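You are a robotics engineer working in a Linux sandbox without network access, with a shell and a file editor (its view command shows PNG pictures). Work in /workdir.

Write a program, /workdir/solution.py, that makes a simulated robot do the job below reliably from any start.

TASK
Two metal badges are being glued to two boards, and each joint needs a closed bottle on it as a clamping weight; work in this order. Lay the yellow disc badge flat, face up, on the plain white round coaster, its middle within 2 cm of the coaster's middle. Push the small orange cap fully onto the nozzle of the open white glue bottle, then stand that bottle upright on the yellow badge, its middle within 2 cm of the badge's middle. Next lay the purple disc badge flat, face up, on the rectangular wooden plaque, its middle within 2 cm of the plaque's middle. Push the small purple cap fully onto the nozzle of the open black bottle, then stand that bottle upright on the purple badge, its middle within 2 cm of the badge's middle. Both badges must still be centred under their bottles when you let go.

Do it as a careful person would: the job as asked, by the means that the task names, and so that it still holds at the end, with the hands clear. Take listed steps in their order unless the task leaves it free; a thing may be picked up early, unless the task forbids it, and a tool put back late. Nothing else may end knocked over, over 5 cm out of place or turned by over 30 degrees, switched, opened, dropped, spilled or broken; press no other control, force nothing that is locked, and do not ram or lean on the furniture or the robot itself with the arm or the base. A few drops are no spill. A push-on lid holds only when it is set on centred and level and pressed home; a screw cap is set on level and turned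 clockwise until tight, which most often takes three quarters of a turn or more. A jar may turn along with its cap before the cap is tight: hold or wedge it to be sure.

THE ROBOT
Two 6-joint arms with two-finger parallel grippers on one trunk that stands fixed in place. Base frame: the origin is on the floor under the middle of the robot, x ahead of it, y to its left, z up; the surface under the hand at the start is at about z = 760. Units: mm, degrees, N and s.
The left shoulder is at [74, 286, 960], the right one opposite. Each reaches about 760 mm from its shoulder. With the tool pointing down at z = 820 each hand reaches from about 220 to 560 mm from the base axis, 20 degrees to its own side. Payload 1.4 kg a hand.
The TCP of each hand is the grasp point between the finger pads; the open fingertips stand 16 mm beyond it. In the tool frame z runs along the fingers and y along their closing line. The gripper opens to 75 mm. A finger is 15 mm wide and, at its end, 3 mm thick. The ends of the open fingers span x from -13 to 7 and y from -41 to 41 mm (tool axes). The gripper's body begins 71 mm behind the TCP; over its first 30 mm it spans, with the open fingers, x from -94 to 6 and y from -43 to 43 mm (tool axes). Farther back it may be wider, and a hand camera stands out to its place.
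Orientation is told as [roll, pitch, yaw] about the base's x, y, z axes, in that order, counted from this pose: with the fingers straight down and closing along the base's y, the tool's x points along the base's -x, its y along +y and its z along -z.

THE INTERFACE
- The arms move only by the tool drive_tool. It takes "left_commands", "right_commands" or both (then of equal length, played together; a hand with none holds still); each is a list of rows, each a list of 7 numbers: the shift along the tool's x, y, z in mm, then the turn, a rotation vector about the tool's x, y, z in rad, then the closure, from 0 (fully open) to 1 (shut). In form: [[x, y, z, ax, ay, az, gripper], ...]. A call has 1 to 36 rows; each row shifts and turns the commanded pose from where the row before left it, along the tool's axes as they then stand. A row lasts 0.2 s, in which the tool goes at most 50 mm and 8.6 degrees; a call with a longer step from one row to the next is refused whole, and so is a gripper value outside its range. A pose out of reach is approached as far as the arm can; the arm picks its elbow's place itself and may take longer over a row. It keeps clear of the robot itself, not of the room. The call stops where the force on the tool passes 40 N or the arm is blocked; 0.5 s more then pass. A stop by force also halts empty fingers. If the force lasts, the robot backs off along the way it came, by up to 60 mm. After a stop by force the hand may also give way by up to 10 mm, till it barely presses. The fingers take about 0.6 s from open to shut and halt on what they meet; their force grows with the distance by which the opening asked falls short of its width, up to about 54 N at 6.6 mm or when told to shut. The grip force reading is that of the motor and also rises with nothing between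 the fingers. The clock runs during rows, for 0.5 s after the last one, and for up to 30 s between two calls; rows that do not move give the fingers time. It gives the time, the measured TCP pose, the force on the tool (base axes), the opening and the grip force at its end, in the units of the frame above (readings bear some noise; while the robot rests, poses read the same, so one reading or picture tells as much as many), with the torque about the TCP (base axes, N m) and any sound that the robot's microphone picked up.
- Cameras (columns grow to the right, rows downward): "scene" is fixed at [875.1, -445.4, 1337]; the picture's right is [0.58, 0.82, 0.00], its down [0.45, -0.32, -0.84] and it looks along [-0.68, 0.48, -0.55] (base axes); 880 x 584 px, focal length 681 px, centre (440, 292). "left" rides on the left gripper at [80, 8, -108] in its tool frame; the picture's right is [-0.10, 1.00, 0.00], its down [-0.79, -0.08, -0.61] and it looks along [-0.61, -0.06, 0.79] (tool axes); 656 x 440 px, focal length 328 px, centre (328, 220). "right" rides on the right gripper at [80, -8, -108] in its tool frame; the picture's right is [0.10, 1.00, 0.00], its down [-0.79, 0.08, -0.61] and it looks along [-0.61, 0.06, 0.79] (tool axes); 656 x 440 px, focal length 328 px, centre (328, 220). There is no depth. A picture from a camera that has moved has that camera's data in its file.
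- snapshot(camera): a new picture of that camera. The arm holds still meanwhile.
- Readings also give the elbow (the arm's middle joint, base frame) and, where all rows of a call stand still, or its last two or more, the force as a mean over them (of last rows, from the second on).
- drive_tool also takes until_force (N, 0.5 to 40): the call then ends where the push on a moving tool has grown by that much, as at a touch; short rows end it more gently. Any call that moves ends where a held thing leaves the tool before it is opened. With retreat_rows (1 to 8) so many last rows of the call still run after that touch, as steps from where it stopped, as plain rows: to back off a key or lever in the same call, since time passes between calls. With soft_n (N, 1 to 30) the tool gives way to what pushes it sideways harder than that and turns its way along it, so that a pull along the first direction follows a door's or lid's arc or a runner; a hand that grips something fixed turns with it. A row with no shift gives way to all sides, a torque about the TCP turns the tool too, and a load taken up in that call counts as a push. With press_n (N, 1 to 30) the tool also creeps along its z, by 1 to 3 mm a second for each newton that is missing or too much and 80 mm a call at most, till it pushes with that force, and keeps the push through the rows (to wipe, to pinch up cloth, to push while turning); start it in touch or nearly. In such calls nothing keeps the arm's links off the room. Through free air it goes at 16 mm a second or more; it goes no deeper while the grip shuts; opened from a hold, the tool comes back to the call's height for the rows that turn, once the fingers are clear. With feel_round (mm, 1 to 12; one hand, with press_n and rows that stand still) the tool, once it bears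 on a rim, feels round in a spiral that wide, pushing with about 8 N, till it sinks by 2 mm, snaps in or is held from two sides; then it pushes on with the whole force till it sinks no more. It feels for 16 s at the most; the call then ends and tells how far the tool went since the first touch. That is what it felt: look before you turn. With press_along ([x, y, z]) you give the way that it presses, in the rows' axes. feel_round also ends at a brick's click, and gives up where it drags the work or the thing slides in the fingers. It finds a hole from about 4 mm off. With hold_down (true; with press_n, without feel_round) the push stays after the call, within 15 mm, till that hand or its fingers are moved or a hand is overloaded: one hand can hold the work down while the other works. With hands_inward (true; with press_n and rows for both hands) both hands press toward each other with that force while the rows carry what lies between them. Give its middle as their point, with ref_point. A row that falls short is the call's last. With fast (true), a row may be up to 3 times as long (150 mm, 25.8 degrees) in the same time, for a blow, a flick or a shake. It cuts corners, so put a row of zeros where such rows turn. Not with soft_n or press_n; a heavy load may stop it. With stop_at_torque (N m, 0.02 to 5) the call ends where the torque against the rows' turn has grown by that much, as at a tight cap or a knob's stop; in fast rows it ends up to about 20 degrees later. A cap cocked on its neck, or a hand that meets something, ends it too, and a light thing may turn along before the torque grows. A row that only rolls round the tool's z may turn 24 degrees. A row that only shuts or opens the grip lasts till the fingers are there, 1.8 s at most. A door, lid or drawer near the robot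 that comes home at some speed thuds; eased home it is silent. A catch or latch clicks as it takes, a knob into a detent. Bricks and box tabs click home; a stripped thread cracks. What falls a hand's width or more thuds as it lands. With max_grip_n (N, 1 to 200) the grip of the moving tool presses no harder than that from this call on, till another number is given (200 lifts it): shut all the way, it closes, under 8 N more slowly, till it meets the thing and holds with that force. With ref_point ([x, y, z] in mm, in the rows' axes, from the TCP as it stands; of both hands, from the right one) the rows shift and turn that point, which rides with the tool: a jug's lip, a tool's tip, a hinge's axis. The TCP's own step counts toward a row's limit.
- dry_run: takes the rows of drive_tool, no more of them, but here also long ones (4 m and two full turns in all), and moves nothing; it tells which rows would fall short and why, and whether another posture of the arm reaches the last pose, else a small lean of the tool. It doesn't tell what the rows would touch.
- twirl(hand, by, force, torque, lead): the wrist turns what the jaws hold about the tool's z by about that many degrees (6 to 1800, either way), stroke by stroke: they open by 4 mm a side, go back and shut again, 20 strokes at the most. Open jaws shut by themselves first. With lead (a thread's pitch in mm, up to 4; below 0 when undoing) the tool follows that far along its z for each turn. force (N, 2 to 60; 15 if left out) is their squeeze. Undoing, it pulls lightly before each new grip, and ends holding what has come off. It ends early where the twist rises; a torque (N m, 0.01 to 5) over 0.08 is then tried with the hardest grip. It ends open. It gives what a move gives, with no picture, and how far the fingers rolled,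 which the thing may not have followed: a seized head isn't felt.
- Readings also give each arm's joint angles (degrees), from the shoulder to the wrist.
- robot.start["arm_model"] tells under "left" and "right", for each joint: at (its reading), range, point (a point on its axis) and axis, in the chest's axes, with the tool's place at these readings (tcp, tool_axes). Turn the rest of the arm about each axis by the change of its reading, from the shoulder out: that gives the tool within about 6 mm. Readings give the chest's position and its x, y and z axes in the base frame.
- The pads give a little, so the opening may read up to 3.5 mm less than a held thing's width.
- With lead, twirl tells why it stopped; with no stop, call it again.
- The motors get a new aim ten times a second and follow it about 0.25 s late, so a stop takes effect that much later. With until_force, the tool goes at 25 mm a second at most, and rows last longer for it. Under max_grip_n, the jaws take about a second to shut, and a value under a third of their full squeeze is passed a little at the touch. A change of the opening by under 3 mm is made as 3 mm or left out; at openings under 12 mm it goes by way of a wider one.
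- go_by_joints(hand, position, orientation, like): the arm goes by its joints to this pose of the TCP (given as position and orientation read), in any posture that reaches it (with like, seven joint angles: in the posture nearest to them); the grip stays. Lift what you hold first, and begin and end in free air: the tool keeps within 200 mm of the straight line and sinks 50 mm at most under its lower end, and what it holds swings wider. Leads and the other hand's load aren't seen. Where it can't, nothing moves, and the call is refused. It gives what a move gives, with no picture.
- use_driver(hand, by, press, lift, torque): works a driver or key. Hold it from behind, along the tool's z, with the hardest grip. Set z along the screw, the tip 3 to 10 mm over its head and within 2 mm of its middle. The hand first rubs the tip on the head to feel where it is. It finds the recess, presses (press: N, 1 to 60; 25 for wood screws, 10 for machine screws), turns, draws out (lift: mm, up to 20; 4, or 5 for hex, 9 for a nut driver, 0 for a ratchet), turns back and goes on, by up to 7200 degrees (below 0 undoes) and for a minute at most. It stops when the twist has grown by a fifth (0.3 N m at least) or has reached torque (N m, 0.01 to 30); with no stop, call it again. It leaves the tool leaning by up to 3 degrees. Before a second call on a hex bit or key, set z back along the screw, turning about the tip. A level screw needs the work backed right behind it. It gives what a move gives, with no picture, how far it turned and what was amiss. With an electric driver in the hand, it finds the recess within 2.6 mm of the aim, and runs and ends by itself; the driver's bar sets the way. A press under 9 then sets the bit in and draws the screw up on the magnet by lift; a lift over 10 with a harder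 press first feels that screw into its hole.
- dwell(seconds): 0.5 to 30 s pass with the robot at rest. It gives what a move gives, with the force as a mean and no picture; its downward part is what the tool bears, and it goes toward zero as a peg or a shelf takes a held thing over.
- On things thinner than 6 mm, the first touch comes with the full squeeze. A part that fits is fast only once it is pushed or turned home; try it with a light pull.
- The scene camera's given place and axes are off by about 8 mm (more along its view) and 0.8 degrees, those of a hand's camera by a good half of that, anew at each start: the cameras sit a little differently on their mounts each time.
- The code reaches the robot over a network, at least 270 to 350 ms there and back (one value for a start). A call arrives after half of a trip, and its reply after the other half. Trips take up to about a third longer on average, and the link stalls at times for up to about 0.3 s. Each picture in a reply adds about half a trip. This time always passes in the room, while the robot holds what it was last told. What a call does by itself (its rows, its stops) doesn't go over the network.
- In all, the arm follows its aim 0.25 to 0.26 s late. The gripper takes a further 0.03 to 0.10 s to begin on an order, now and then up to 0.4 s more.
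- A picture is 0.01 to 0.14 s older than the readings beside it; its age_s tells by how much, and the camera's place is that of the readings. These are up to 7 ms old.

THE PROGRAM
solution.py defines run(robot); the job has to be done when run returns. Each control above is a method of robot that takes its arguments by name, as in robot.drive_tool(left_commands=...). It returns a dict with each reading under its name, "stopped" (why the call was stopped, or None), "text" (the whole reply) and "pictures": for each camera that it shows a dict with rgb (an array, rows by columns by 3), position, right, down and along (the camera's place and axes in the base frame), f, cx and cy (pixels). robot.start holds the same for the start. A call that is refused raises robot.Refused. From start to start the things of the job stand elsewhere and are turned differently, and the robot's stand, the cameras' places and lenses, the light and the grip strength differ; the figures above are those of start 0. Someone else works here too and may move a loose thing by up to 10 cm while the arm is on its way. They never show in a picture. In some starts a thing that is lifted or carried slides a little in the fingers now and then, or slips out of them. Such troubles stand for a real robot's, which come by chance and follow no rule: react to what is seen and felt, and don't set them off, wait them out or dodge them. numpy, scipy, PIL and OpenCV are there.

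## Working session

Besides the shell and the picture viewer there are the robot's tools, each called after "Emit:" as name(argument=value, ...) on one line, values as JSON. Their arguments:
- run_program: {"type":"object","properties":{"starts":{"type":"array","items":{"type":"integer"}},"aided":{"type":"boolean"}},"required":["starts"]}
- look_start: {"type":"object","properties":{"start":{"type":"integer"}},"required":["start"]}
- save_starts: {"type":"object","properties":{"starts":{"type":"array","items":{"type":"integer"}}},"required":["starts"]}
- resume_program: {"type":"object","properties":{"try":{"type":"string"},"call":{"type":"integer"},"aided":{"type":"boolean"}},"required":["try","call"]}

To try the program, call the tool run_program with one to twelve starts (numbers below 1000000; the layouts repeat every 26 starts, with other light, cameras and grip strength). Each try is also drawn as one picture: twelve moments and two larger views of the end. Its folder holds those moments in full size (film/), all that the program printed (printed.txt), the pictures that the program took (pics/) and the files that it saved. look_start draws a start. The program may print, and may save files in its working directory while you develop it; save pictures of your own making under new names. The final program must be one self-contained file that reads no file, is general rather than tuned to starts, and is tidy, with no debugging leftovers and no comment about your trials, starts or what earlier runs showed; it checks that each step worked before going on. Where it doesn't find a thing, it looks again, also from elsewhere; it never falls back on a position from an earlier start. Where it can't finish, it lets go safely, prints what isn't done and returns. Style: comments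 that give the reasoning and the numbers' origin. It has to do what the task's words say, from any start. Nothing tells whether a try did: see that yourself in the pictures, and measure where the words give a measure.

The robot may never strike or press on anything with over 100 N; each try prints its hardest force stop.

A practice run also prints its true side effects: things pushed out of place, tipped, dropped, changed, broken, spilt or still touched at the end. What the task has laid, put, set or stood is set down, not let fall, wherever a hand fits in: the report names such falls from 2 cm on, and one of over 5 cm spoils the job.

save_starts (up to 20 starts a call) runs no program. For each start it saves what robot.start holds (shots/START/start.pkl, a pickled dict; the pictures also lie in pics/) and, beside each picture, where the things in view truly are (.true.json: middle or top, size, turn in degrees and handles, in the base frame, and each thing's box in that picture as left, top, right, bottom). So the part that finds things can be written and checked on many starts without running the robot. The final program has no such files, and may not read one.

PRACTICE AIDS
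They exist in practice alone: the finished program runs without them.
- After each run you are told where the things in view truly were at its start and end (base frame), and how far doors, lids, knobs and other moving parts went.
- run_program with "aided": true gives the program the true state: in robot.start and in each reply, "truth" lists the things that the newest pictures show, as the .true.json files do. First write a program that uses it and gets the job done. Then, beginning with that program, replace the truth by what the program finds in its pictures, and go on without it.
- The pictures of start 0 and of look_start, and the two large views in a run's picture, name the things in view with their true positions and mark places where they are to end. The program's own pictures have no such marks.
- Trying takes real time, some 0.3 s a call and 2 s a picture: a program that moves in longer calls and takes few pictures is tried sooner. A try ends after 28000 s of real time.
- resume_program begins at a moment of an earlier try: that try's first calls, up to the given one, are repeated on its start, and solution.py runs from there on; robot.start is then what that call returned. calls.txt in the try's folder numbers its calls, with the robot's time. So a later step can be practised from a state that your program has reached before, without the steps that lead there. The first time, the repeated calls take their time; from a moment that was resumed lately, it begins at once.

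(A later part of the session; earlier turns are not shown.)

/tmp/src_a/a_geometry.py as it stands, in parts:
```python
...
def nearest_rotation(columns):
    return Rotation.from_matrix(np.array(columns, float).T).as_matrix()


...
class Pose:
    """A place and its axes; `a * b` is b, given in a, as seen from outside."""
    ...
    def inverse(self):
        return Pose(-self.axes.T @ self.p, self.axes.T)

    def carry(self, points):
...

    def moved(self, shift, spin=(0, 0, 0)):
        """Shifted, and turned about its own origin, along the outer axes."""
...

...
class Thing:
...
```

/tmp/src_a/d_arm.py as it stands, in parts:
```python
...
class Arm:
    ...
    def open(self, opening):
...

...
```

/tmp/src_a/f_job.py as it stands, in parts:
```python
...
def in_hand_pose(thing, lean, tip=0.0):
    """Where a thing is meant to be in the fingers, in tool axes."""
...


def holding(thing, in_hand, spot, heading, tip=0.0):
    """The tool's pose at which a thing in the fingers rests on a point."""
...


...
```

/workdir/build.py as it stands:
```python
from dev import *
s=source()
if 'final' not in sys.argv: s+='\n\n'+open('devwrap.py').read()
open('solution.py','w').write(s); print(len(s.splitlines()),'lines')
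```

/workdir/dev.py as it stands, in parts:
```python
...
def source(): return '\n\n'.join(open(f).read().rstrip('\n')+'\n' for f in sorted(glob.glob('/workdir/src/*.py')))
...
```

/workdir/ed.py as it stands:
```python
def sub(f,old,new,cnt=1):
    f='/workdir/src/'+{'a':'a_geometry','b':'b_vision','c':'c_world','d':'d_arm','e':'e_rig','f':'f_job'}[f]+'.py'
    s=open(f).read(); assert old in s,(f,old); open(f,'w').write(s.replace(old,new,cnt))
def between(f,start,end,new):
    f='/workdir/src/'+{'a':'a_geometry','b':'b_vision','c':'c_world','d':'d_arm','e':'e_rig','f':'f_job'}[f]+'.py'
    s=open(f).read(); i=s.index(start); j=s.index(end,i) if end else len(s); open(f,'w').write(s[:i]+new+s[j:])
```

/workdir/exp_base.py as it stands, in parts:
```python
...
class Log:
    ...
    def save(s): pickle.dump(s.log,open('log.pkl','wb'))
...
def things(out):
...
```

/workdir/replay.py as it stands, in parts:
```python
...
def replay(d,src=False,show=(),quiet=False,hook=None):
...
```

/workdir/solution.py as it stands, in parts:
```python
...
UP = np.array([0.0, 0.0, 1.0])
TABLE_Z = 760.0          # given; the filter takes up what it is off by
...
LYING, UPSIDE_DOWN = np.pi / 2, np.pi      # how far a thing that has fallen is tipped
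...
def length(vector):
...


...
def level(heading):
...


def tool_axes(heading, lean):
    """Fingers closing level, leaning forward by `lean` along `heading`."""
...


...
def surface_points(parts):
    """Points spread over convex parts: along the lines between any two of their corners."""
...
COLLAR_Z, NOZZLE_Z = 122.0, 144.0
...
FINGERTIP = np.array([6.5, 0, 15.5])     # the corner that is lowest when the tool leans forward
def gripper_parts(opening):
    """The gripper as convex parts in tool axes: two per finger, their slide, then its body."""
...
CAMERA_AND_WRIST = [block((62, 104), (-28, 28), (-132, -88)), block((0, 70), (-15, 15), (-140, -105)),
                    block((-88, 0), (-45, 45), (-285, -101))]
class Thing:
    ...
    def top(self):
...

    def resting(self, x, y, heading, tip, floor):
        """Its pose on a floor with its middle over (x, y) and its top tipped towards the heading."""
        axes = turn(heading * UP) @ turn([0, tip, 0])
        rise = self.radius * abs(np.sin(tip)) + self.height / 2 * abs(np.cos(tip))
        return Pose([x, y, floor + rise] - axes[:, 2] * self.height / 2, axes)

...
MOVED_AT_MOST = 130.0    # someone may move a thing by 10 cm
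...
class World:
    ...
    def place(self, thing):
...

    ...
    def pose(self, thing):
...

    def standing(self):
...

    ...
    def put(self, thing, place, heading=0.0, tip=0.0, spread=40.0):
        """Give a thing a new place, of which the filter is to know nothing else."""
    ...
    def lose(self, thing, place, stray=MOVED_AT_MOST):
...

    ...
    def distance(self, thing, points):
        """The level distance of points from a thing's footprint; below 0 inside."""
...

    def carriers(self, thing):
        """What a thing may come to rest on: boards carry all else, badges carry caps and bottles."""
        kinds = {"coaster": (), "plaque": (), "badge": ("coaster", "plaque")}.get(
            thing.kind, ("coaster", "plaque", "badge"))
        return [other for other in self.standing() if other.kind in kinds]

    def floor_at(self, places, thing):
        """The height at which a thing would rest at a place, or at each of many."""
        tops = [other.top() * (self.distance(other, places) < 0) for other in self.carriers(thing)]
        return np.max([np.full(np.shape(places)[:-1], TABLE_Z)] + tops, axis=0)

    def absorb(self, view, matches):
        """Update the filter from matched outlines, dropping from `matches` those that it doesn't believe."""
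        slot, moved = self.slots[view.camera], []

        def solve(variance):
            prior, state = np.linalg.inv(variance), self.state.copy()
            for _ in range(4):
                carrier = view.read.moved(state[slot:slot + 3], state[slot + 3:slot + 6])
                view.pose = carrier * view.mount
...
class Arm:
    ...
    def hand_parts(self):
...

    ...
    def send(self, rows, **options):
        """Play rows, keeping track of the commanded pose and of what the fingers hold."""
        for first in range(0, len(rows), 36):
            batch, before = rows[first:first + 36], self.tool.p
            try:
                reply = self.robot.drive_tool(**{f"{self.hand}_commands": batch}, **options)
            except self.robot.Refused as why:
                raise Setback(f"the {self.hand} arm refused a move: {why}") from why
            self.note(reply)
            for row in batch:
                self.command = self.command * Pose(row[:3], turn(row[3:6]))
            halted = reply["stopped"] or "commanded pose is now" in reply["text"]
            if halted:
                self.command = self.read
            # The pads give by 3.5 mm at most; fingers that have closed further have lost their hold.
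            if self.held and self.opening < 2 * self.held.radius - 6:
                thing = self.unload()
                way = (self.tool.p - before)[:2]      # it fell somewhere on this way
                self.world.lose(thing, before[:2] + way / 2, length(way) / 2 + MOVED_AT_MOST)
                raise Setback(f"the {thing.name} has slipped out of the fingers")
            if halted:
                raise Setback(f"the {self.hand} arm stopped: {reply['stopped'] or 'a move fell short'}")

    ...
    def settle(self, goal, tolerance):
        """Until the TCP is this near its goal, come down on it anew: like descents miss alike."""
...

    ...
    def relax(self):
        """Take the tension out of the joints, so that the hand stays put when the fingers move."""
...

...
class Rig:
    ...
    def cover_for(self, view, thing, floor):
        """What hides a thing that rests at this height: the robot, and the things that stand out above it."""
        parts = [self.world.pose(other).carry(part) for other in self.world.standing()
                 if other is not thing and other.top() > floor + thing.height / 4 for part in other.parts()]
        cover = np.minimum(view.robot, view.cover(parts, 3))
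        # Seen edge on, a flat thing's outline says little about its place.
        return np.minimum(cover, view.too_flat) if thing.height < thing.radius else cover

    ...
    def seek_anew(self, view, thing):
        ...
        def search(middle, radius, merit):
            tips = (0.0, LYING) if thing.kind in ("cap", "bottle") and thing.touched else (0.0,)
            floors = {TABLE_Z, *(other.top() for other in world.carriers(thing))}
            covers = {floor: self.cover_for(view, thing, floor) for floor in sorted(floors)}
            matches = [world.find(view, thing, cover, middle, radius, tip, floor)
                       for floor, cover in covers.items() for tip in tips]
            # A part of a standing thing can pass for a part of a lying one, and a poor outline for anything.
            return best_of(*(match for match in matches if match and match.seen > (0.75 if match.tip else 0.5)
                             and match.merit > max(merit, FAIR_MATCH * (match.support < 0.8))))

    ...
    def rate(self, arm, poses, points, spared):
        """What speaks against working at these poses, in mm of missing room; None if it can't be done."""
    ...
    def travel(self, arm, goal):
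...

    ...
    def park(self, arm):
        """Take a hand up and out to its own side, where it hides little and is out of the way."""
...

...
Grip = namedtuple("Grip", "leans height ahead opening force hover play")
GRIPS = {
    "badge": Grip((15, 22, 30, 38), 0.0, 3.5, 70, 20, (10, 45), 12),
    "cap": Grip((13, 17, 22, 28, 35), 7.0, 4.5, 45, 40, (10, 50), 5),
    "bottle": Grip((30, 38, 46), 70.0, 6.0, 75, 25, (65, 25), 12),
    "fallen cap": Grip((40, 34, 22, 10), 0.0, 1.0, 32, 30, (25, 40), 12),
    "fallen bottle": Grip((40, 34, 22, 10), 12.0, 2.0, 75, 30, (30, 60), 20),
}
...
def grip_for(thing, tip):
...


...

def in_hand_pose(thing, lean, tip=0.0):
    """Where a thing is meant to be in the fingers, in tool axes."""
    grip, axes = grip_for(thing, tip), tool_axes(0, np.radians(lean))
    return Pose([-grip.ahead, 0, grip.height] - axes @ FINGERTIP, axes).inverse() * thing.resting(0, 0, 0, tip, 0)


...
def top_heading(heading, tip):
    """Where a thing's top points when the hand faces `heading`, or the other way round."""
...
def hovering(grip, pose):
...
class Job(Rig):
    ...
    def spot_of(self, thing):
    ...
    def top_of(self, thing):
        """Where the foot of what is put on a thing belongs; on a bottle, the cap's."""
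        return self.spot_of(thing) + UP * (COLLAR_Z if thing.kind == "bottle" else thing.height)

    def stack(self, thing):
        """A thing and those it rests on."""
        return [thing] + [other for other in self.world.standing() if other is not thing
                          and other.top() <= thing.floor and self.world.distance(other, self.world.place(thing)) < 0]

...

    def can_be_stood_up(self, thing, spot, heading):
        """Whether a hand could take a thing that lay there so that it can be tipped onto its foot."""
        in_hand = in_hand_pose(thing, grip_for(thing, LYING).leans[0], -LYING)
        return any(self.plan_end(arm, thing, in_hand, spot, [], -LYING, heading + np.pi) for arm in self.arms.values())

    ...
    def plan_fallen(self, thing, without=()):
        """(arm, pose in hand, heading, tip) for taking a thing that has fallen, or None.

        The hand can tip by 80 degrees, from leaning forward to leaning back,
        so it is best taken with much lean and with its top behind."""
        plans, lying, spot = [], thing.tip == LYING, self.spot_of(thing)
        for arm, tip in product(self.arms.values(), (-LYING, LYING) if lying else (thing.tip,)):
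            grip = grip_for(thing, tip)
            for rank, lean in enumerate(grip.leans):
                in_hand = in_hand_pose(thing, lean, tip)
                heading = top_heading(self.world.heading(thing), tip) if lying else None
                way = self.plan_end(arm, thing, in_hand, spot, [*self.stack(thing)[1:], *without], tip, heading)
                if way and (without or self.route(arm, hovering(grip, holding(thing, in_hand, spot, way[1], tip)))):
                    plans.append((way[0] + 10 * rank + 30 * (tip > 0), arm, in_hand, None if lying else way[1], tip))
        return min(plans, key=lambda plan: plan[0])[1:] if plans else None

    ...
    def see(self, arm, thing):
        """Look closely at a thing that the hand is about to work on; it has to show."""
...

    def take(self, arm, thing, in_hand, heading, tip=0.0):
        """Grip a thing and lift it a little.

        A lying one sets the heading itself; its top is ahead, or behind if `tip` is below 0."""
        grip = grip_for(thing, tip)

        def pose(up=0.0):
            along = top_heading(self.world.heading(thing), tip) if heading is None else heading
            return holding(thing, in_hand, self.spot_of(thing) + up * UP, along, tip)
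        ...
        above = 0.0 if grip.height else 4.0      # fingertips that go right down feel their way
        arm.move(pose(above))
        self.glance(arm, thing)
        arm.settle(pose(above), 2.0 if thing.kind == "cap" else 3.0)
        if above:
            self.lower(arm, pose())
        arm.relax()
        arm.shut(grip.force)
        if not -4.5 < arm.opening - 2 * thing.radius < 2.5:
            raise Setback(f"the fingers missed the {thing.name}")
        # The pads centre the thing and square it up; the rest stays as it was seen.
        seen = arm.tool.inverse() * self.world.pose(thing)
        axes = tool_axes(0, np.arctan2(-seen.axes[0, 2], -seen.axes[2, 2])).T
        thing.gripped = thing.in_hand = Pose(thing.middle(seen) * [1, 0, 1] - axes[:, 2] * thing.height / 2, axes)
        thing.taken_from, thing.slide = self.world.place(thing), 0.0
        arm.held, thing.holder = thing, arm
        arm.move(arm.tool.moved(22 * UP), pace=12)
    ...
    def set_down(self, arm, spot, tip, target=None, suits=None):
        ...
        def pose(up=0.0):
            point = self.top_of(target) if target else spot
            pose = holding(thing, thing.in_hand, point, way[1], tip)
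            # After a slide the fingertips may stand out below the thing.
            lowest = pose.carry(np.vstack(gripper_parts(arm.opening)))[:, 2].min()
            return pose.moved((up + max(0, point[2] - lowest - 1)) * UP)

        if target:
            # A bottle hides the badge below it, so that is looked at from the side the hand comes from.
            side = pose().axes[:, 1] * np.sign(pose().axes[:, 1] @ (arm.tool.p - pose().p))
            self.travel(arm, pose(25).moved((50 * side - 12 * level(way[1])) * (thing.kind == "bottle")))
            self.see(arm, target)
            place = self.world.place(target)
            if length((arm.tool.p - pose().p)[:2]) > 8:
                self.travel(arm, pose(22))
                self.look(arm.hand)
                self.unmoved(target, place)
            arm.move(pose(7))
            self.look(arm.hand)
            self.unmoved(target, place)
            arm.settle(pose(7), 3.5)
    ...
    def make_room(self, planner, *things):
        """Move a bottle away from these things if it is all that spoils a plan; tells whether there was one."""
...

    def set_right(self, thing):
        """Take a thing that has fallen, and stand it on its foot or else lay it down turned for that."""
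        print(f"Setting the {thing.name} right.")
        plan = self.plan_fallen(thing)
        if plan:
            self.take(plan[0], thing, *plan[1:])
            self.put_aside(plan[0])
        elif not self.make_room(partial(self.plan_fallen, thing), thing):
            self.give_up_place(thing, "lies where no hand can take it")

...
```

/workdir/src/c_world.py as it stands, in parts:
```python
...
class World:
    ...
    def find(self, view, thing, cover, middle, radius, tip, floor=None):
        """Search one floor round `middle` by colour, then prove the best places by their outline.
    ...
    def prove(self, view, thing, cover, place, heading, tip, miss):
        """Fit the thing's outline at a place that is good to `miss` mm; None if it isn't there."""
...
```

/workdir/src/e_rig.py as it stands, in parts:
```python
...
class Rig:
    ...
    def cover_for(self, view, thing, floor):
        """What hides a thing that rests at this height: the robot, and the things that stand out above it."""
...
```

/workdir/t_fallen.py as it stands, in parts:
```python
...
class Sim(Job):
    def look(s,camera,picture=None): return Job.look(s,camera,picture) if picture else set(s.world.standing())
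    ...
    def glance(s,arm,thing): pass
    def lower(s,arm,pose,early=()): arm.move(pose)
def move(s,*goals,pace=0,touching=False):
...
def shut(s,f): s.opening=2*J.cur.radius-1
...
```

View /workdir/pics/v.png

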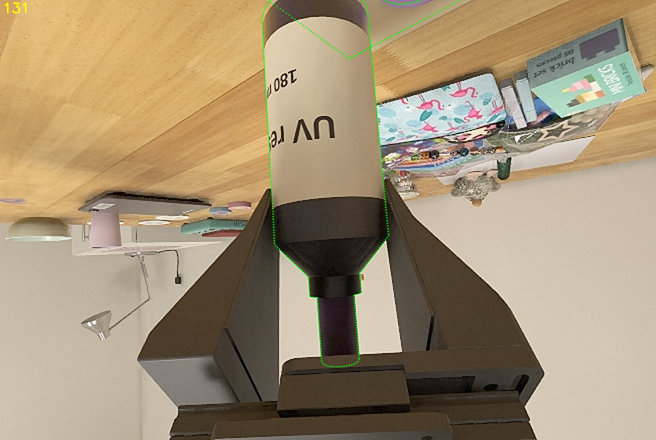

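```bash
cd /workdir && cat > /tmp/t.py <<'E'
import sys; sys.path.insert(0,'/workdir')
from dev import *
exec(source())
mount=Pose([80,8,-108],nearest_rotation([[-0.10,1,0],[-0.79,-0.08,-0.61],[-0.61,-0.06,0.79]]))
t=Thing('black bottle',0)
for lean in (30,38,46):
  for tip in (0,8,-8):
    ih=in_hand_pose(t,lean); out=[]
    for back in (12,24,36,48,60,72,84):
        cam=holding(t,ih,np.array([0,0,25.]),0,np.radians(tip)).moved([-back,50,0])*mount
        loc=cam.inverse().carry(np.array([[0,0,0],[-21,0,0.]])); out.append((220+328*loc[:,1]/loc[:,2]).round())
    print(lean,tip,*out, 'sin lean',np.round(holding(t,ih,np.array([0,0,25.]),0,np.radians(tip)).axes[0,2],2))
t=Thing('yellow badge',0)
for lean in (15,22,30,38):
    ih=in_hand_pose(t,lean); cam=holding(t,ih,np.array([0,0,25.]),0)*mount
    loc=cam.inverse().carry(np.array([[0,0,0],[-45,0,0.],[45,0,0]])); print('badge',lean,(220+328*loc[:,1]/loc[:,2]).round())
E
python3 /tmp/t.py
```

```text
30 0 [65. 34.] [80. 52.] [94. 69.] [106.  84.] [118.  97.] [128. 109.] [137. 120.] sin lean 0.5
30 8 [83. 52.] [98. 70.] [112.  87.] [125. 102.] [136. 115.] [147. 128.] [157. 139.] sin lean 0.37
30 -8 [40.  8.] [56. 28.] [69. 44.] [82. 59.] [93. 73.] [103.  84.] [112.  95.] sin lean 0.62
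38 0 [44. 12.] [59. 31.] [73. 48.] [85. 63.] [95. 76.] [105.  87.] [114.  98.] sin lean 0.62
38 8 [62. 30.] [77. 49.] [91. 66.] [103.  80.] [114.  94.] [125. 106.] [134. 117.] sin lean 0.5
38 -8 [ 18. -14.] [33.  5.] [47. 22.] [59. 37.] [69. 50.] [79. 61.] [87. 72.] sin lean 0.72
46 0 [22. -9.] [37. 10.] [50. 26.] [62. 41.] [72. 53.] [82. 65.] [90. 75.] sin lean 0.72
46 8 [40.  8.] [55. 27.] [68. 44.] [81. 58.] [92. 72.] [102.  84.] [111.  94.] sin lean 0.62
46 -8 [ -5. -37.] [ 10. -17.] [23. -1.] [35. 14.] [45. 26.] [54. 37.] [62. 47.] sin lean 0.81
badge 15 [149.  58. 207.]
badge 22 [144.  58. 196.]
badge 30 [138.  60. 184.]
badge 38 [133.  66. 171.]
```

```bash
cd /workdir && cat > /tmp/e1.py <<'E'
import sys; sys.path.insert(0,'/workdir')
from ed import *
sub('a','''    def resting(self, x''','''    def seat(self):
        """The height at which another thing rests on it; on a bottle, that is a cap."""
        return self.floor + COLLAR_Z if self.kind == "bottle" and not self.tip else self.top()

    def resting(self, x''')
between('c','''    def carriers(self, thing):''','''    def absorb(''','''    def carriers(self, thing):
        """What a thing may come to rest on.  A cap that slips over an open bottle stays on its nozzle."""
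        kinds = {"coaster": (), "plaque": (), "badge": ("coaster", "plaque"), "bottle": ("coaster", "plaque", "badge"),
                 "cap": ("coaster", "plaque", "badge") + ("bottle",) * thing.touched}[thing.kind]
        return [other for other in self.standing() if other.kind in kinds and not other.cap and not other.tip]

    def floor_at(self, places, thing):
        """The height at which a thing would rest at a place, or at each of many."""
        # The nozzle takes up a bottle's innermost 8 mm.
        seats = [other.seat() * (self.distance(other, places) < (8 - other.radius if other.kind == "bottle" else 0))
                 for other in self.carriers(thing)]
        return np.max([np.full(np.shape(places)[:-1], TABLE_Z)] + seats, axis=0)

''')
sub('e','other.top() > floor + thing.height / 4','other.seat() > floor + thing.height / 4')
sub('e','''            floors = {TABLE_Z, *(other.top() for''','''            floors = {TABLE_Z, *(other.seat() for''')
sub('e','''                       for floor, cover in covers.items() for tip in tips]
''','''                       for floor, cover in covers.items() for tip in tips if not tip or floor < TABLE_Z + COLLAR_Z]
''')
sub('f','''        """Where the foot of what is put on a thing belongs; on a bottle, the cap's."""
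        return self.spot_of(thing) + UP * (COLLAR_Z if thing.kind == "bottle" else thing.height)
''','''        """Where the foot of what is put on a thing belongs."""
        return np.r_[self.world.place(thing), thing.seat()]
''')
sub('f','and other.top() <= thing.floor and','and other.seat() <= thing.floor and')
sub('f','''def in_hand_pose(thing, lean, tip=0.0):
    """Where a thing is meant to be in the fingers, in tool axes."""
    grip, axes = grip_for(thing, tip), tool_axes(0, np.radians(lean))
    return Pose([-grip.ahead, 0, grip.height] - axes @ FINGERTIP, axes).inverse() * thing.resting(0, 0, 0, tip, 0)
''','''def in_hand_pose(thing, lean, tip=0.0, shift=0.0):
    """Where a thing is meant to be in the fingers, in tool axes; with `shift`, that much farther ahead."""
    grip, axes = grip_for(thing, tip), tool_axes(0, np.radians(lean))
    tool = Pose([-grip.ahead - shift, 0, grip.height] - axes @ FINGERTIP, axes)
    return tool.inverse() * thing.resting(0, 0, 0, tip, 0)
''')
sub('f','''            for rank, lean in enumerate(grip.leans):
                in_hand = in_hand_pose(thing, lean, tip)
                heading = top''','''            for rank, (shift, lean) in enumerate(product((0, 7, -7), grip.leans)):      # 7: a quarter of a cap
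                in_hand = in_hand_pose(thing, lean, tip, shift)
                heading = top''')
between('f','''            # A bottle hides the badge below it''','''            self.see(arm, target)
            place''','''            self.travel(arm, self.beside(arm, pose(25), way[1], target) if thing.kind == "bottle" else pose(25))
''')
sub('f','''    def can_be_stood_up(''','''    def beside(self, arm, pose, heading, target):
        """A pose near this one from which the held bottle doesn't hide its target; best on the hand's way in."""
        side = 50 * pose.axes[:, 1] * np.sign(pose.axes[:, 1] @ (arm.tool.p - pose.p))
        # The more the hand leans, the farther back it must be for the target to stay in the picture.
        back = -level(heading) * max(12, 220 * pose.axes[:, 2] @ level(heading) - 98)
        poses, points = map(pose.moved, (back + side, back - side, 4 * back)), surface_points(arm.hand_parts())
        return next((near for near in poses if self.rate(arm, [near], points, self.stack(target)) is not None), pose)

    def can_be_stood_up(''')
E
python3 /tmp/e1.py && python3 build.py && python3 lint.py; awk 'length>120' solution.py; for s in 16 17 18; do python3 replay.py 38:$s --src 2>&1 | cut -c1-200 | awk '/slipped/{f=1} f' | head -9; echo; done
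```

```text
1842 lines
unused import time
unused name _NAMES 1826
attrs never read set()
_NAMES={'blank coaster':'coaster','glue bottle':'white bottle','resin bottle':'black bottle','wooden plaque':'plaque','glue bottle cap':'orange cap','resin bottle cap':'purple cap'}
    def __init__(s,robot): s.r=robot; s.start=robot.start; s.Refused=robot.Refused; s.log=[]; s.add('start',{},robot.start)
Setback: the orange cap has slipped out of the fingers.
 42 l t74 n1 recover/open tcp [497.2 298.5 933. ] went [0.  0.1 0. ] F [-6.2 -0.2 -1.5] w 8.0
 43 l t75 n4 recover/move tcp [495.6 298.3 971.3] miss [-1.5 -0.1 -1.7] [-0.2  0.1  0.1] F [-6.8 -0.4 -3.6] w 8.0
 44 l t76 n1 recover/open tcp [497.7 298.1 970.4] went [ 2.  -0.2 -1. ] F [-2.5  0.1 -1. ] w 74.5
 45 LOOK left recover err [-3.  -1.1 -0.5  1.2 -0.   1.8] wbe[-1.6 -0.7](0.81) ocp[-1.2 -0.8] ybe[-2.8 -0.5] cr[-2.4 -0.6] 
 46 LOOK scene recover err [ -7.7 -11.2   3.2  -0.7   0.3  -0.1] bbe[-6.6 -0. ] pbe[-5.3  1.6] pe[-5.1 -0.5] 
Bringing the orange cap to the white bottle.
 47 l t82 n1 take/open tcp [ 287.3  406.5 1021.1] went [-210.4  107.3   51.1] F [4.1 0.7 3.6] w 74.5
 48 l t0 n3 take/travel/move tcp [ 287.3  406.5 1021.1] miss [-199.8  107.3   65.5] [ 0.5 -2.3 25.2] F [4.1 0.7 3.6] w 74.5 taken

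Setback: the purple cap has slipped out of the fingers.
111 r t192 n1 recover/open tcp [ 491.3 -269.8  937. ] went [-0.  -0.1 -0.1] F [0.5 0.1 1.7] w 8.0
112 r t194 n5 recover/move tcp [ 491.  -268.7  977.2] miss [-0.3  1.1  0.1] [-0.   0.1  0.1] F [-5.8 -0.7 -3.2] w 8.0
113 r t195 n1 recover/open tcp [ 492.1 -269.1  976.7] went [ 1.2 -0.4 -0.5] F [-0.9 -0.5  0.2] w 74.5
114 LOOK right recover err [-10.3 -12.9  -5.5  -1.9   4.5   1.4] bbe[ -8.5 -10.8] pbe[ -5.8 -11. ] pe[ -5.8 -11. ]  UNKNOWN ['purple cap']
115 LOOK scene recover err [ 11.5 -16.4  -2.    0.4   0.1  -0.8] wbe[ -0.7 -11.9] bbe[ -8.4 -10.7] pbe[ -5.8 -10.8] cr[ -0.8 -10.8] pe[ -5.9 -11.1]  UNKNOWN ['purple cap']
116 r t200 n9 seek/look_round/park/go_to_outlook/travel/move tcp [ 286.3 -405.7 1020.5] miss [-0.2 -0.1  0.5] [-0.1  0.2 -0. ] F [ 1.1  0.4 -1.1] w 74.5
117 LOOK scene seek/look_round err [ 11.4 -16.4  -1.7   0.4   0.1  -0.8] wbe[ -0.7 -12. ] bbe[ -8.4 -10.5] pbe[ -5.8 -10.7] cr[ -0.8 -10.8] pe[ -5.9 -11.2]  UNKNOWN ['purple cap']
118 LOOK left seek/look_round err [ 7.6 -7.2 -1.7 -1.1 -2.6  0.6]   UNKNOWN ['purple cap']

Setback: the purple cap has slipped out of the fingers.
112 r t181 n1 recover/open tcp [ 446.8 -212.8  932.5] went [-0.4 -0.4 -0.8] F [-1.4  0.3  0. ] w 7.9
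113 r t183 n4 recover/move tcp [ 447.1 -212.4  971.5] miss [ 0.3  0.3 -1. ] [0.  0.2 0.1] F [-2.9 -0.6 -1.4] w 7.9
114 r t184 n1 recover/open tcp [ 447.1 -212.2  971.6] went [0.  0.2 0.1] F [-1.2 -0.3 -1.1] w 75.1
115 LOOK right recover err [ 0.7 -1.2  0.2 -0.9 -0.2  1.7] bbe[ 1.3 -1.2](0.73) pcp[ 1.7 -0.8] pbe[ 1.5 -1.3] cr[ 1.5 -2. ] pe[ 1.1 -1.5] 
116 LOOK scene recover err [-1.  -1.6 -1.3  0.5 -0.9  0.7] wbe[ 1.1 -1.7] bbe[ 1.1 -1.1] pcp[ 0.4 -0.7] pbe[ 1.5 -1.3] cr[ 1.7 -2. ] pe[ 0.9 -1.5] 
Bringing the purple cap to the black bottle.
117 r t190 n1 take/open tcp [ 288.3 -404.2 1019.6] went [-158.2 -191.7   48.5] F [ 1.9 -0.1  0.2] w 75.1
118 r t0 n4 take/travel/move tcp [ 288.3 -404.2 1019.6] miss [-150.7 -190.9   64.1] [ -0.1  -2.4 -37.9] F [ 1.9 -0.1  0.2] w 75.1 taken
```

```bash
cd /workdir && cat > /tmp/e1.py <<'E'
import sys; sys.path.insert(0,'/workdir')
from ed import *
between('f','''        side = 50 * pose.axes[:, 1]''','''    def can_be_stood_up(''','''        side, ahead = pose.axes[:, 1] * np.sign(pose.axes[:, 1] @ (arm.tool.p - pose.p)), level(heading)
        # The more the hand leans, the farther back it must be for the target to stay in the picture.
        back = max(12, 220 * pose.axes[:, 2] @ ahead - 98)
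        poses = (pose.moved(50 * way - back * ahead) for way in (side, -side, -ahead))
        points = surface_points(arm.hand_parts())
        return next((near for near in poses if self.rate(arm, [near], points, self.stack(target)) is not None), pose)

''')
E
python3 /tmp/e1.py; python3 replay.py 38:17 --src 2>&1 | cut -c1-200 | awk '/slipped/{f=1} f' | sed -n 9,24p; python3 replay.py 38:17 -q 114 117 119 >/dev/null 2>&1; python3 -c "
from PIL import Image
im=Image.open('/workdir/pics/v.png'); im.resize((im.width*2//3,im.height*2//3)).save('/workdir/pics/v.png')"
```

```text
118 LOOK left seek/look_round err [ 7.6 -7.2 -1.7 -1.1 -2.6  0.6]   UNKNOWN ['purple cap']
119 LOOK right seek/look_round err [-13.8   0.1  -2.3   0.5   4.9   1.6] bbe[-10.3 -12.5] pbe[ -7.7 -12.2] pe[ -7.4 -12.6]  UNKNOWN ['purple cap']
120 l t205 n6 seek/look_round/go_to_outlook/travel/move tcp [ 219.6  490.6 1020.1] miss [-1.1 -1.   0.1] [-0. -0.  0.] F [ 0.  -3.2 -2.5] w 75.0
121 LOOK left seek/look_round err [10.5 -4.  -2.1  0.1 -2.8  0.5]   UNKNOWN ['purple cap']
122 LOOK scene seek/look_round err [ 11.1 -18.1  -1.4   0.4   0.1  -0.9] wbe[ -2.  -13.5] bbe[-10.3 -12.3] pbe[ -7.5 -12.2] cr[ -2.1 -12.3] pe[ -7.5 -12.7]  UNKNOWN ['purple cap']
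123 l t209 n11 seek/look_round/go_to_outlook/travel/move tcp [ 305.8  256.6 1020.2] miss [-0.3 -0.1  0.2] [-0.1  0.1 -0.2] F [-2.5  1.6 -1.9] w 75.0
124 LOOK left seek/look_round err [  2.9 -11.2   1.7  -2.5  -1.9   0.6] bbe[-10.  -12.7] pcp[ -6.1 -12.7] pbe[ -7.2 -12.4] cr[ -1.7 -12.8] pe[ -6.8 -13.2] 
125 l t213 n7 seek/look_round/park/go_to_outlook/travel/move tcp [ 285.3  405.4 1019.2] miss [-1.3 -0.4 -0.8] [0.2 0.  0.6] F [-2.3 -2.7 -1.7] w 75.0
Setting the purple cap right.
Setback: the purple cap lies where no hand can take it.
126 LOOK scene recover err [ 11.7 -18.6  -1.2   0.4   0.1  -0.9] wbe[ -1.5 -14. ] bbe[ -9.9 -12.6] pbe[ -7.1 -12.6] cr[ -1.6 -12.7] pe[ -7.1 -13.2]  UNKNOWN ['purple cap']
127 LOOK scene seek/look_round err [ 11.7 -18.6  -1.1   0.4   0.1  -0.9] wbe[ -1.5 -14. ] bbe[ -9.8 -12.4] pbe[ -7.  -12.6] cr[ -1.6 -12.7] pe[ -7.1 -13.2]  UNKNOWN ['purple cap']
128 LOOK left seek/look_round err [ 8.8 -7.9  0.2 -1.1 -2.8  0.6]   UNKNOWN ['purple cap']
129 LOOK right seek/look_round err [-13.6   0.1  -2.1   0.5   4.9   1.5] bbe[ -9.8 -12.8] pbe[ -7.3 -12.6] pe[ -7. -13.]  UNKNOWN ['purple cap']
130 l t219 n6 seek/look_round/go_to_outlook/travel/move tcp [ 219.7  491.  1020.1] miss [-0.9 -0.6  0.1] [ 0.   0.1 -0.2] F [ 1.1 -2.2 -0.8] w 75.0
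131 LOOK left seek/look_round err [11.3 -3.5 -0.4  0.1 -2.9  0.6]   UNKNOWN ['purple cap']
```

View /workdir/pics/v.png

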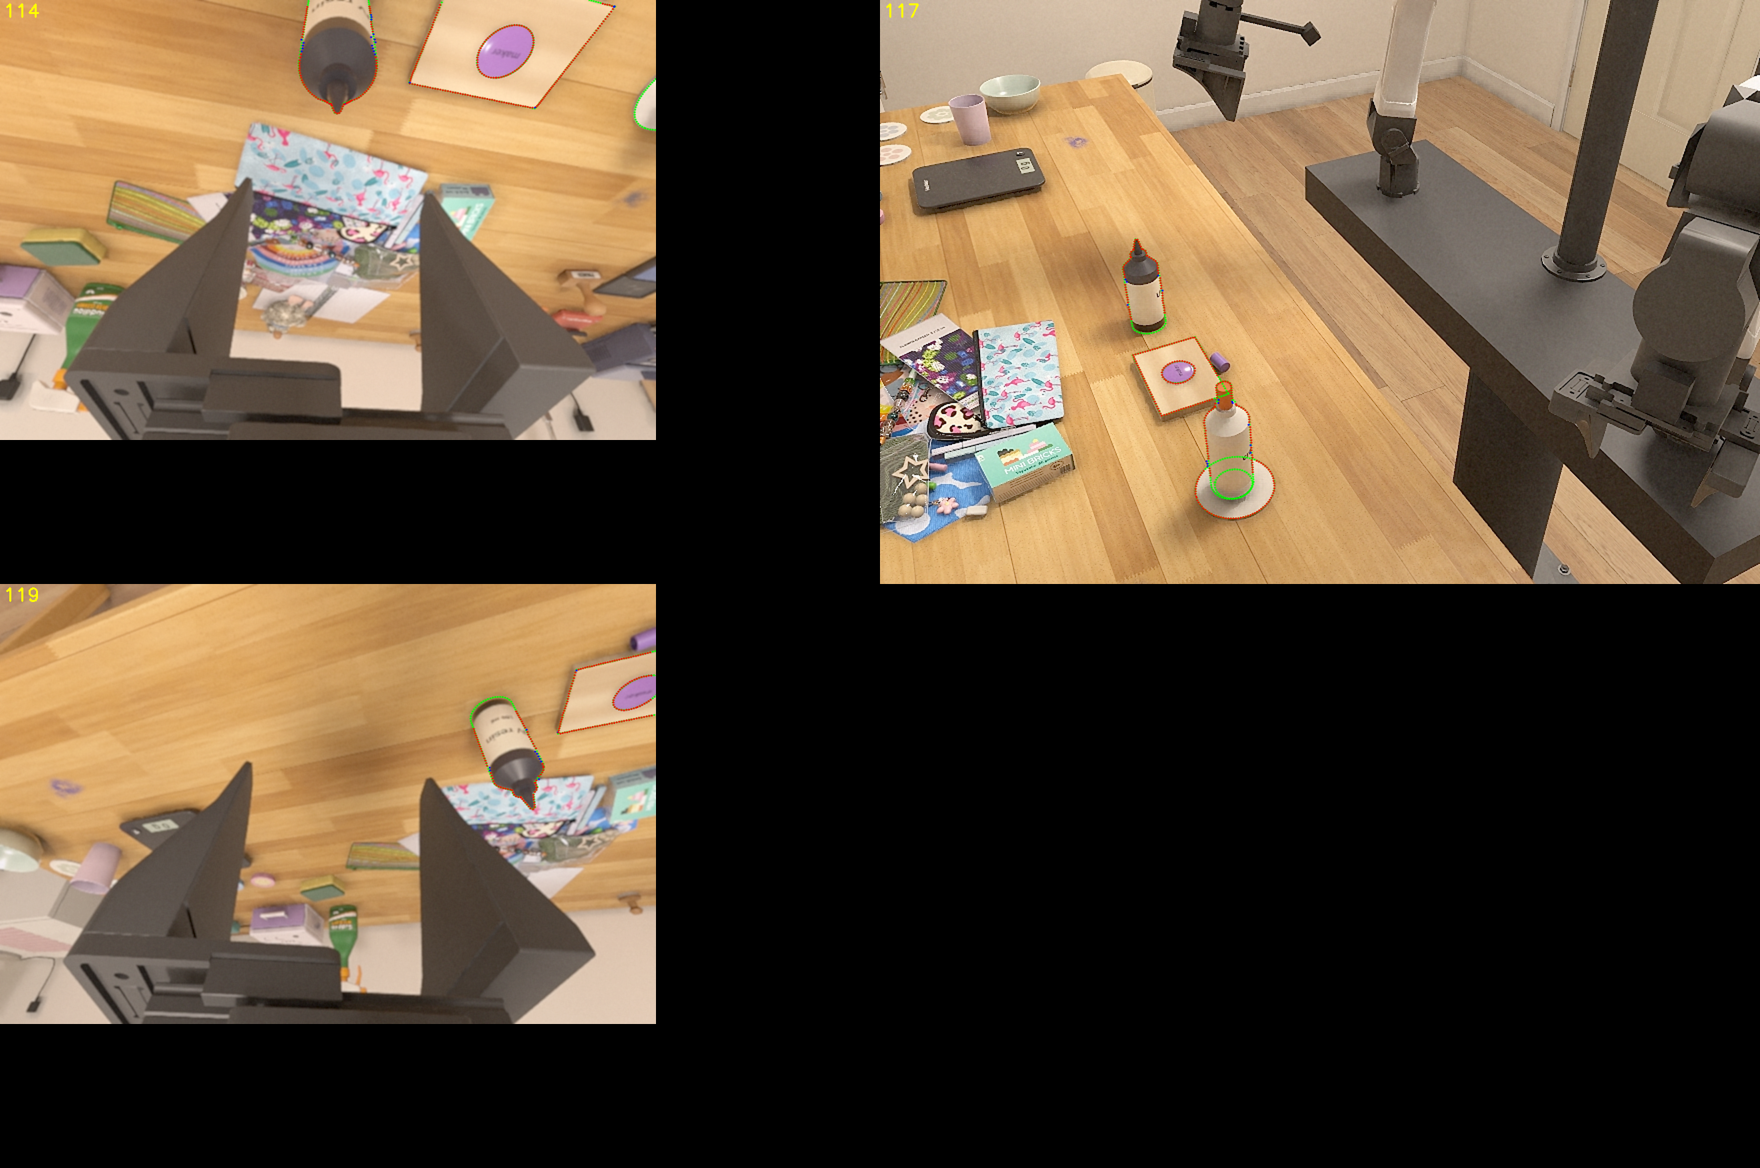

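```bash
cd /workdir && cat > /tmp/e1.py <<'E'
import sys; sys.path.insert(0,'/workdir')
from ed import *
between('f','''    def take(self, arm, thing, in_hand, heading, tip=0.0):''','''        if not -4.5 < arm.opening''','''    def close_on(self, arm, thing, grip, pose):
        """Come down on a thing and shut the fingers; `pose(up)` follows what the camera shows on the way."""
        for other in self.arms.values():
            if other is not arm:
                self.park(other)
        arm.open(grip.opening)
        self.travel(arm, hovering(grip, pose()))
        self.see(arm, thing)
        arm.settle(hovering(grip, pose()), 7.0)
        thing.touched = True
        above = 0.0 if grip.height else 4.0      # fingertips that go right down feel their way
        arm.move(pose(above))
        self.glance(arm, thing)
        arm.settle(pose(above), 2.0 if thing.kind == "cap" else 3.0)
        if above:
            self.lower(arm, pose())
        arm.relax()
        arm.shut(grip.force)

    def take(self, arm, thing, in_hand, heading, tip=0.0):
        """Grip a thing and lift it a little.

        A lying one sets the heading itself; its top is ahead, or behind if `tip` is below 0."""
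        def pose(up=0.0):
            along = top_heading(self.world.heading(thing), tip) if heading is None else heading
            return holding(thing, in_hand, self.spot_of(thing) + up * UP, along, tip)

        self.close_on(arm, thing, grip_for(thing, tip), pose)
''')
sub('f','''    def set_right(self, thing):''','''    def draw_clear(self, cap):
        """Take a cap that has rolled up against something by its ends and draw it off; tells whether a hand could."""
        grip = GRIPS["cap by its ends"]
        points = surface_points(gripper_parts(grip.opening) + CAMERA_AND_WRIST)

        def pose(up=0.0, farther=0.0):
            along = self.world.heading(cap) + across
            axes = tool_axes(along, np.radians(lean))
            return Pose(self.spot_of(cap) + up * UP + (corner + farther) * level(along) - axes @ FINGERTIP, axes)

        # To pull it back, the pads cover only the near half of its ends; to push it ahead, the far half.
        ways = product(((-7, -45), (4, 45)), grip.leans, self.arms.values(), (np.pi / 2, -np.pi / 2))
        for (corner, way), lean, arm, across in ways:
            if self.rate(arm, [hovering(grip, pose()), pose(), pose(0, way)], points, self.stack(cap)) is not None:
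                self.close_on(arm, cap, grip, pose)
                arm.move(pose(8), pose(8, way), pace=12)
                self.lower(arm, pose(0, way), early=(3,))
                arm.relax()
                arm.open(grip.opening)
                self.world.put(cap, self.world.place(cap) + (pose(0, way).p - pose().p)[:2],
                               self.world.heading(cap), LYING, spread=8)
                arm.move(hovering(grip, arm.tool))
                self.look(arm.hand)
                return True
        return False

    def set_right(self, thing):''')
sub('f','''        elif not self.make_room(partial(self.plan_fallen, thing), thing):
''','''        elif not (thing.kind == "cap" and thing.tip == LYING and self.draw_clear(thing)
                  or self.make_room(partial(self.plan_fallen, thing), thing)):
''')
sub('f','''    "fallen bottle": Grip''','''    "cap by its ends": Grip((22, 34, 10), 0.0, 0.0, 45, 15, (25, 40), 12),
    "fallen bottle": Grip''')
sub('d','''                way = (self.tool.p - before)[:2]      # it fell somewhere on this way
                self.world.lose(thing, before[:2] + way / 2, length(way) / 2 + MOVED_AT_MOST)
''','''                # It fell somewhere on this way, and may have bounced off about as far as it fell.
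                way, fall = (self.tool.p - before)[:2], self.tool.p[2] - TABLE_Z
                self.world.lose(thing, before[:2] + way / 2, length(way) / 2 + fall + MOVED_AT_MOST)
''')
E
python3 /tmp/e1.py; python3 build.py final; python3 lint.py; awk 'length>120' solution.py; python3 replay.py 38:17 --src 2>&1 | cut -c1-200 | awk '/slipped/{f=1} f' | sed -n 4,14p; cat t_fallen.py
```

```text
1852 lines
unused def run
attrs never read set()
113 r t195 n1 recover/open tcp [ 492.1 -269.1  976.7] went [ 1.2 -0.4 -0.5] F [-0.9 -0.5  0.2] w 74.5
114 LOOK right recover err [-10.3 -12.9  -5.5  -1.9   4.5   1.4] bbe[ -8.5 -10.8] pbe[ -5.8 -11. ] pe[ -5.8 -11. ]  UNKNOWN ['purple cap']
115 LOOK scene recover err [ 11.5 -16.4  -2.    0.4   0.1  -0.8] wbe[ -0.7 -11.9] bbe[ -8.4 -10.7] pbe[ -5.8 -10.8] cr[ -0.8 -10.8] pe[ -5.9 -11.1]  UNKNOWN ['purple cap']
116 r t200 n9 seek/look_round/park/go_to_outlook/travel/move tcp [ 286.3 -405.7 1020.5] miss [-0.2 -0.1  0.5] [-0.1  0.2 -0. ] F [ 1.1  0.4 -1.1] w 74.5
117 LOOK scene seek/look_round err [ 11.4 -16.4  -1.7   0.4   0.1  -0.8] wbe[ -0.7 -12. ] bbe[ -8.4 -10.5] pbe[ -5.8 -10.7] cr[ -0.8 -10.8] pe[ -5.9 -11.2]  UNKNOWN ['purple cap']
118 LOOK left seek/look_round err [ 7.6 -7.2 -1.7 -1.1 -2.6  0.6]   UNKNOWN ['purple cap']
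119 LOOK right seek/look_round err [-13.8   0.1  -2.3   0.5   4.9   1.6] bbe[-10.3 -12.5] pbe[ -7.7 -12.2] pe[ -7.4 -12.6]  UNKNOWN ['purple cap']
120 l t205 n6 seek/look_round/go_to_outlook/travel/move tcp [ 219.6  490.6 1020.1] miss [-1.1 -1.   0.1] [-0. -0.  0.] F [ 0.  -3.2 -2.5] w 75.0
121 LOOK left seek/look_round err [10.5 -4.  -2.1  0.1 -2.8  0.5]   UNKNOWN ['purple cap']
122 LOOK scene seek/look_round err [ 11.1 -18.1  -1.4   0.4   0.1  -0.9] wbe[ -2.  -13.5] bbe[-10.3 -12.3] pbe[ -7.5 -12.2] cr[ -2.1 -12.3] pe[ -7.5 -12.7]  UNKNOWN ['purple cap']
123 l t209 n11 seek/look_round/go_to_outlook/travel/move tcp [ 305.8  256.6 1020.2] miss [-0.3 -0.1  0.2] [-0.1  0.1 -0.2] F [-2.5  1.6 -1.9] w 75.0
"""Planner coverage for fallen things, with a perfect kinematic robot."""
from dev import *
exec(source()); from colors import alltruth
np.set_printoptions(precision=0,suppress=True,linewidth=200)
class Fake:
    def __init__(s,st): s.start=st
class Sim(Job):
    def look(s,camera,picture=None): return Job.look(s,camera,picture) if picture else set(s.world.standing())
    def see(s,arm,thing): pass
    def glance(s,arm,thing): pass
    def lower(s,arm,pose,early=()): arm.move(pose)
def move(s,*goals,pace=0,touching=False):
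    a=s.angles
    for g in goals: a=s.reach(g,a)
    s.arrive(s.linkage.forward(a)[0],a)
Arm.move=move; Arm.relax=lambda s:None; Arm.settle=lambda s,g,t:None
def op(s,o): s.opening=o
Arm.open=op
def shut(s,f): s.opening=2*J.cur.radius-1
_ot=Job.take
def _take(s,arm,thing,*a,**k): s.cur=thing; return _ot(s,arm,thing,*a,**k)
Sim.take=_take
Arm.shut=shut
import io,contextlib
rng=np.random.default_rng(int(sys.argv[2])); kind=sys.argv[1]; res=[]
for n in range(int(sys.argv[3])):
    i=rng.integers(26); st=pickle.load(open(f'shots/{i}/start.pkl','rb')); J=Sim(Fake(st))
    for c in ('scene','left','right'): J.look(c,st['pictures'][c])
    T=J.things; W=J.world; second=rng.random()<.5
    for k,(b,bo,c,bt) in enumerate(JOINTS[:1+second]):
        W.put(T[b],W.place(T[bo]),spread=1)
        if kind=='bottle' or k<second: T[c].bottle,T[bt].cap=T[bt],T[c]
        if k<second: W.put(T[bt],W.place(T[bo]),spread=1)
    CUR=T[c] if kind=='cap' else T[bt]; a,b_=W.place(CUR),W.place(T[bt] if kind=='cap' else T[bo]); CUR.taken_from=a
    tip=UPSIDE_DOWN if kind=='cap' and rng.random()<.15 else LYING
    while True:
        h=rng.uniform(0,2*np.pi); p=a+(b_-a)*rng.random()*(.7 if kind=='bottle' else 1)+rng.normal(0,25,2)+(kind=='bottle')*85*level(h)[:2]
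        W.put(CUR,p,h,tip,spread=1); pts=W.pose(CUR).carry(np.vstack(CUR.parts()))
        if all(W.distance(o,pts).min()>0 for o in W.standing() if o is not CUR): break
    log=[]; t0=time.time()
    for k in range(6):
        try:
            with contextlib.redirect_stdout(io.StringIO()):
                held=[x for x in J.arms.values() if x.held]
                J.put_aside(held[0]) if held else J.set_right(CUR)
            log.append('%d@%d'%(np.degrees(CUR.tip),np.degrees(W.heading(CUR))%360))
        except Setback as e:
            log.append(str(e)[-26:]); J.setbacks+=1; CUR.known=True
        if CUR.loose() and not CUR.tip: break
    ok=CUR.loose() and not CUR.tip; res.append(ok)
    print('OK ' if ok else 'BAD',i,CUR.name,p,'tip %d h %d'%(np.degrees(tip),np.degrees(h)),log[:4],'%.0fs'%(time.time()-t0),flush=True)
print(sum(res),len(res))
```

```bash
cd /workdir && cat > /tmp/t.py <<'E'
import sys; sys.path.insert(0,'/workdir')
from replay import *
def hook(ns,rig,F,camera,seen,rec):
    if F.i in (115,117,119):
        w=rig.world; t=rig.things['purple cap']; v=rig.views[camera]
        cover=rig.cover_for(v,t,760.); m=w.find(v,t,cover,t.last_seen,t.stray,np.pi/2,760.)
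        print(F.i,t.stray,m and (m.place,m.seen,m.support,m.colour,m.merit))
        m=w.prove(v,t,cover,np.array([434,-135.]),np.radians(101),np.pi/2,5); print('  ',m and (m.place,m.seen,m.support,m.colour,m.merit))
replay('runs/038_start17',True,(),True,hook)
E
python3 /tmp/t.py | grep -v "^Bring\|^Set"
```

```text
115 311.25411742674464 (array([ 435.4, -133.8]), np.float64(0.6666666666666666), np.float64(1.0), np.float64(1.0), np.float64(0.816496580927726))
   (array([ 435.2, -134.3]), np.float64(0.6666666666666666), np.float64(1.0), np.float64(1.0), np.float64(0.816496580927726))
117 311.25411742674464 (array([ 435.4, -133.8]), np.float64(0.6666666666666666), np.float64(1.0), np.float64(0.9992189407348633), np.float64(0.81585884870824))
   (array([ 435.2, -134.3]), np.float64(0.6666666666666666), np.float64(1.0), np.float64(0.9991596395319159), np.float64(0.8158104294787886))
119 311.25411742674464 (array([ 434.5, -133.4]), np.float64(0.5), np.float64(0.9565217391304348), np.float64(1.0), np.float64(0.6469559207831551))
   (array([ 432.7, -134.6]), np.float64(0.48936170212765956), np.float64(0.9565217391304348), np.float64(1.0), np.float64(0.6400364071771244))
diverged at 167: snapshot ['camera'] vs drive_tool ['left_commands']
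```

```bash
cd /workdir; ls; wc -l src/*.py solution.py; grep -n "match.seen" src/*.py
```

```text
build.py
cal0.py
cal1.py
cal2.py
cal3.py
cal4.py
cams.pkl
colors.py
colors2.py
colors3.py
colors4.py
colors5.py
colors6.py
colors7.py
deaf.py
dev.py
devwrap.py
dump.py
dumps
e1.py
e2.py
e3.py
e4.py
ed.py
exp_base.py
fing.pkl
fing.py
held1.pkl
inject.py
kin.py
lags.npy
lint.py
mont.py
pics
replay.py
runs
shapecal.py
shots
show.py
solution.py
src
src_v1
src_v2
src_v3
src_v4
src_v5
src_v6
src_v6b
start0
t_301.py
t_close.py
t_dq.py
t_dry.py
t_dump.py
t_events.py
t_f2.py
t_fallen.py
t_first.py
t_fric.py
t_held.py
t_held_collect.py
t_heldview.py
t_hollow.py
t_lag.py
t_lag2.py
t_lag3.py
t_lost.py
t_lost_diff.py
t_lost_rep.py
t_ly2.py
t_lying.py
t_margin.py
t_moved.py
t_outlook.py
t_ov.py
t_pics.py
t_plaque.py
t_prof.py
t_rack.py
t_reach.py
t_rings.py
t_slide.py
t_stiff.py
t_survey.py
t_survey_rep.py
t_top.py
t_travel.py
t_true.py
t_why.py
t_why2.py
tipdrop.py
tones.pkl
vis0.py
   276 src/a_geometry.py
   248 src/b_vision.py
   250 src/c_world.py
   245 src/d_arm.py
   272 src/e_rig.py
   553 src/f_job.py
  1852 solution.py
  3696 total
src/c_world.py:242:        match.merit = match.colour * match.support ** 2 * np.sqrt(match.seen)
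src/c_world.py:246:                     and match.seen > 0.4 and match.support > 0.6)
src/e_rig.py:109:            return best_of(*(match for match in matches if match and match.seen > (0.75 if match.tip else 0.5)
```

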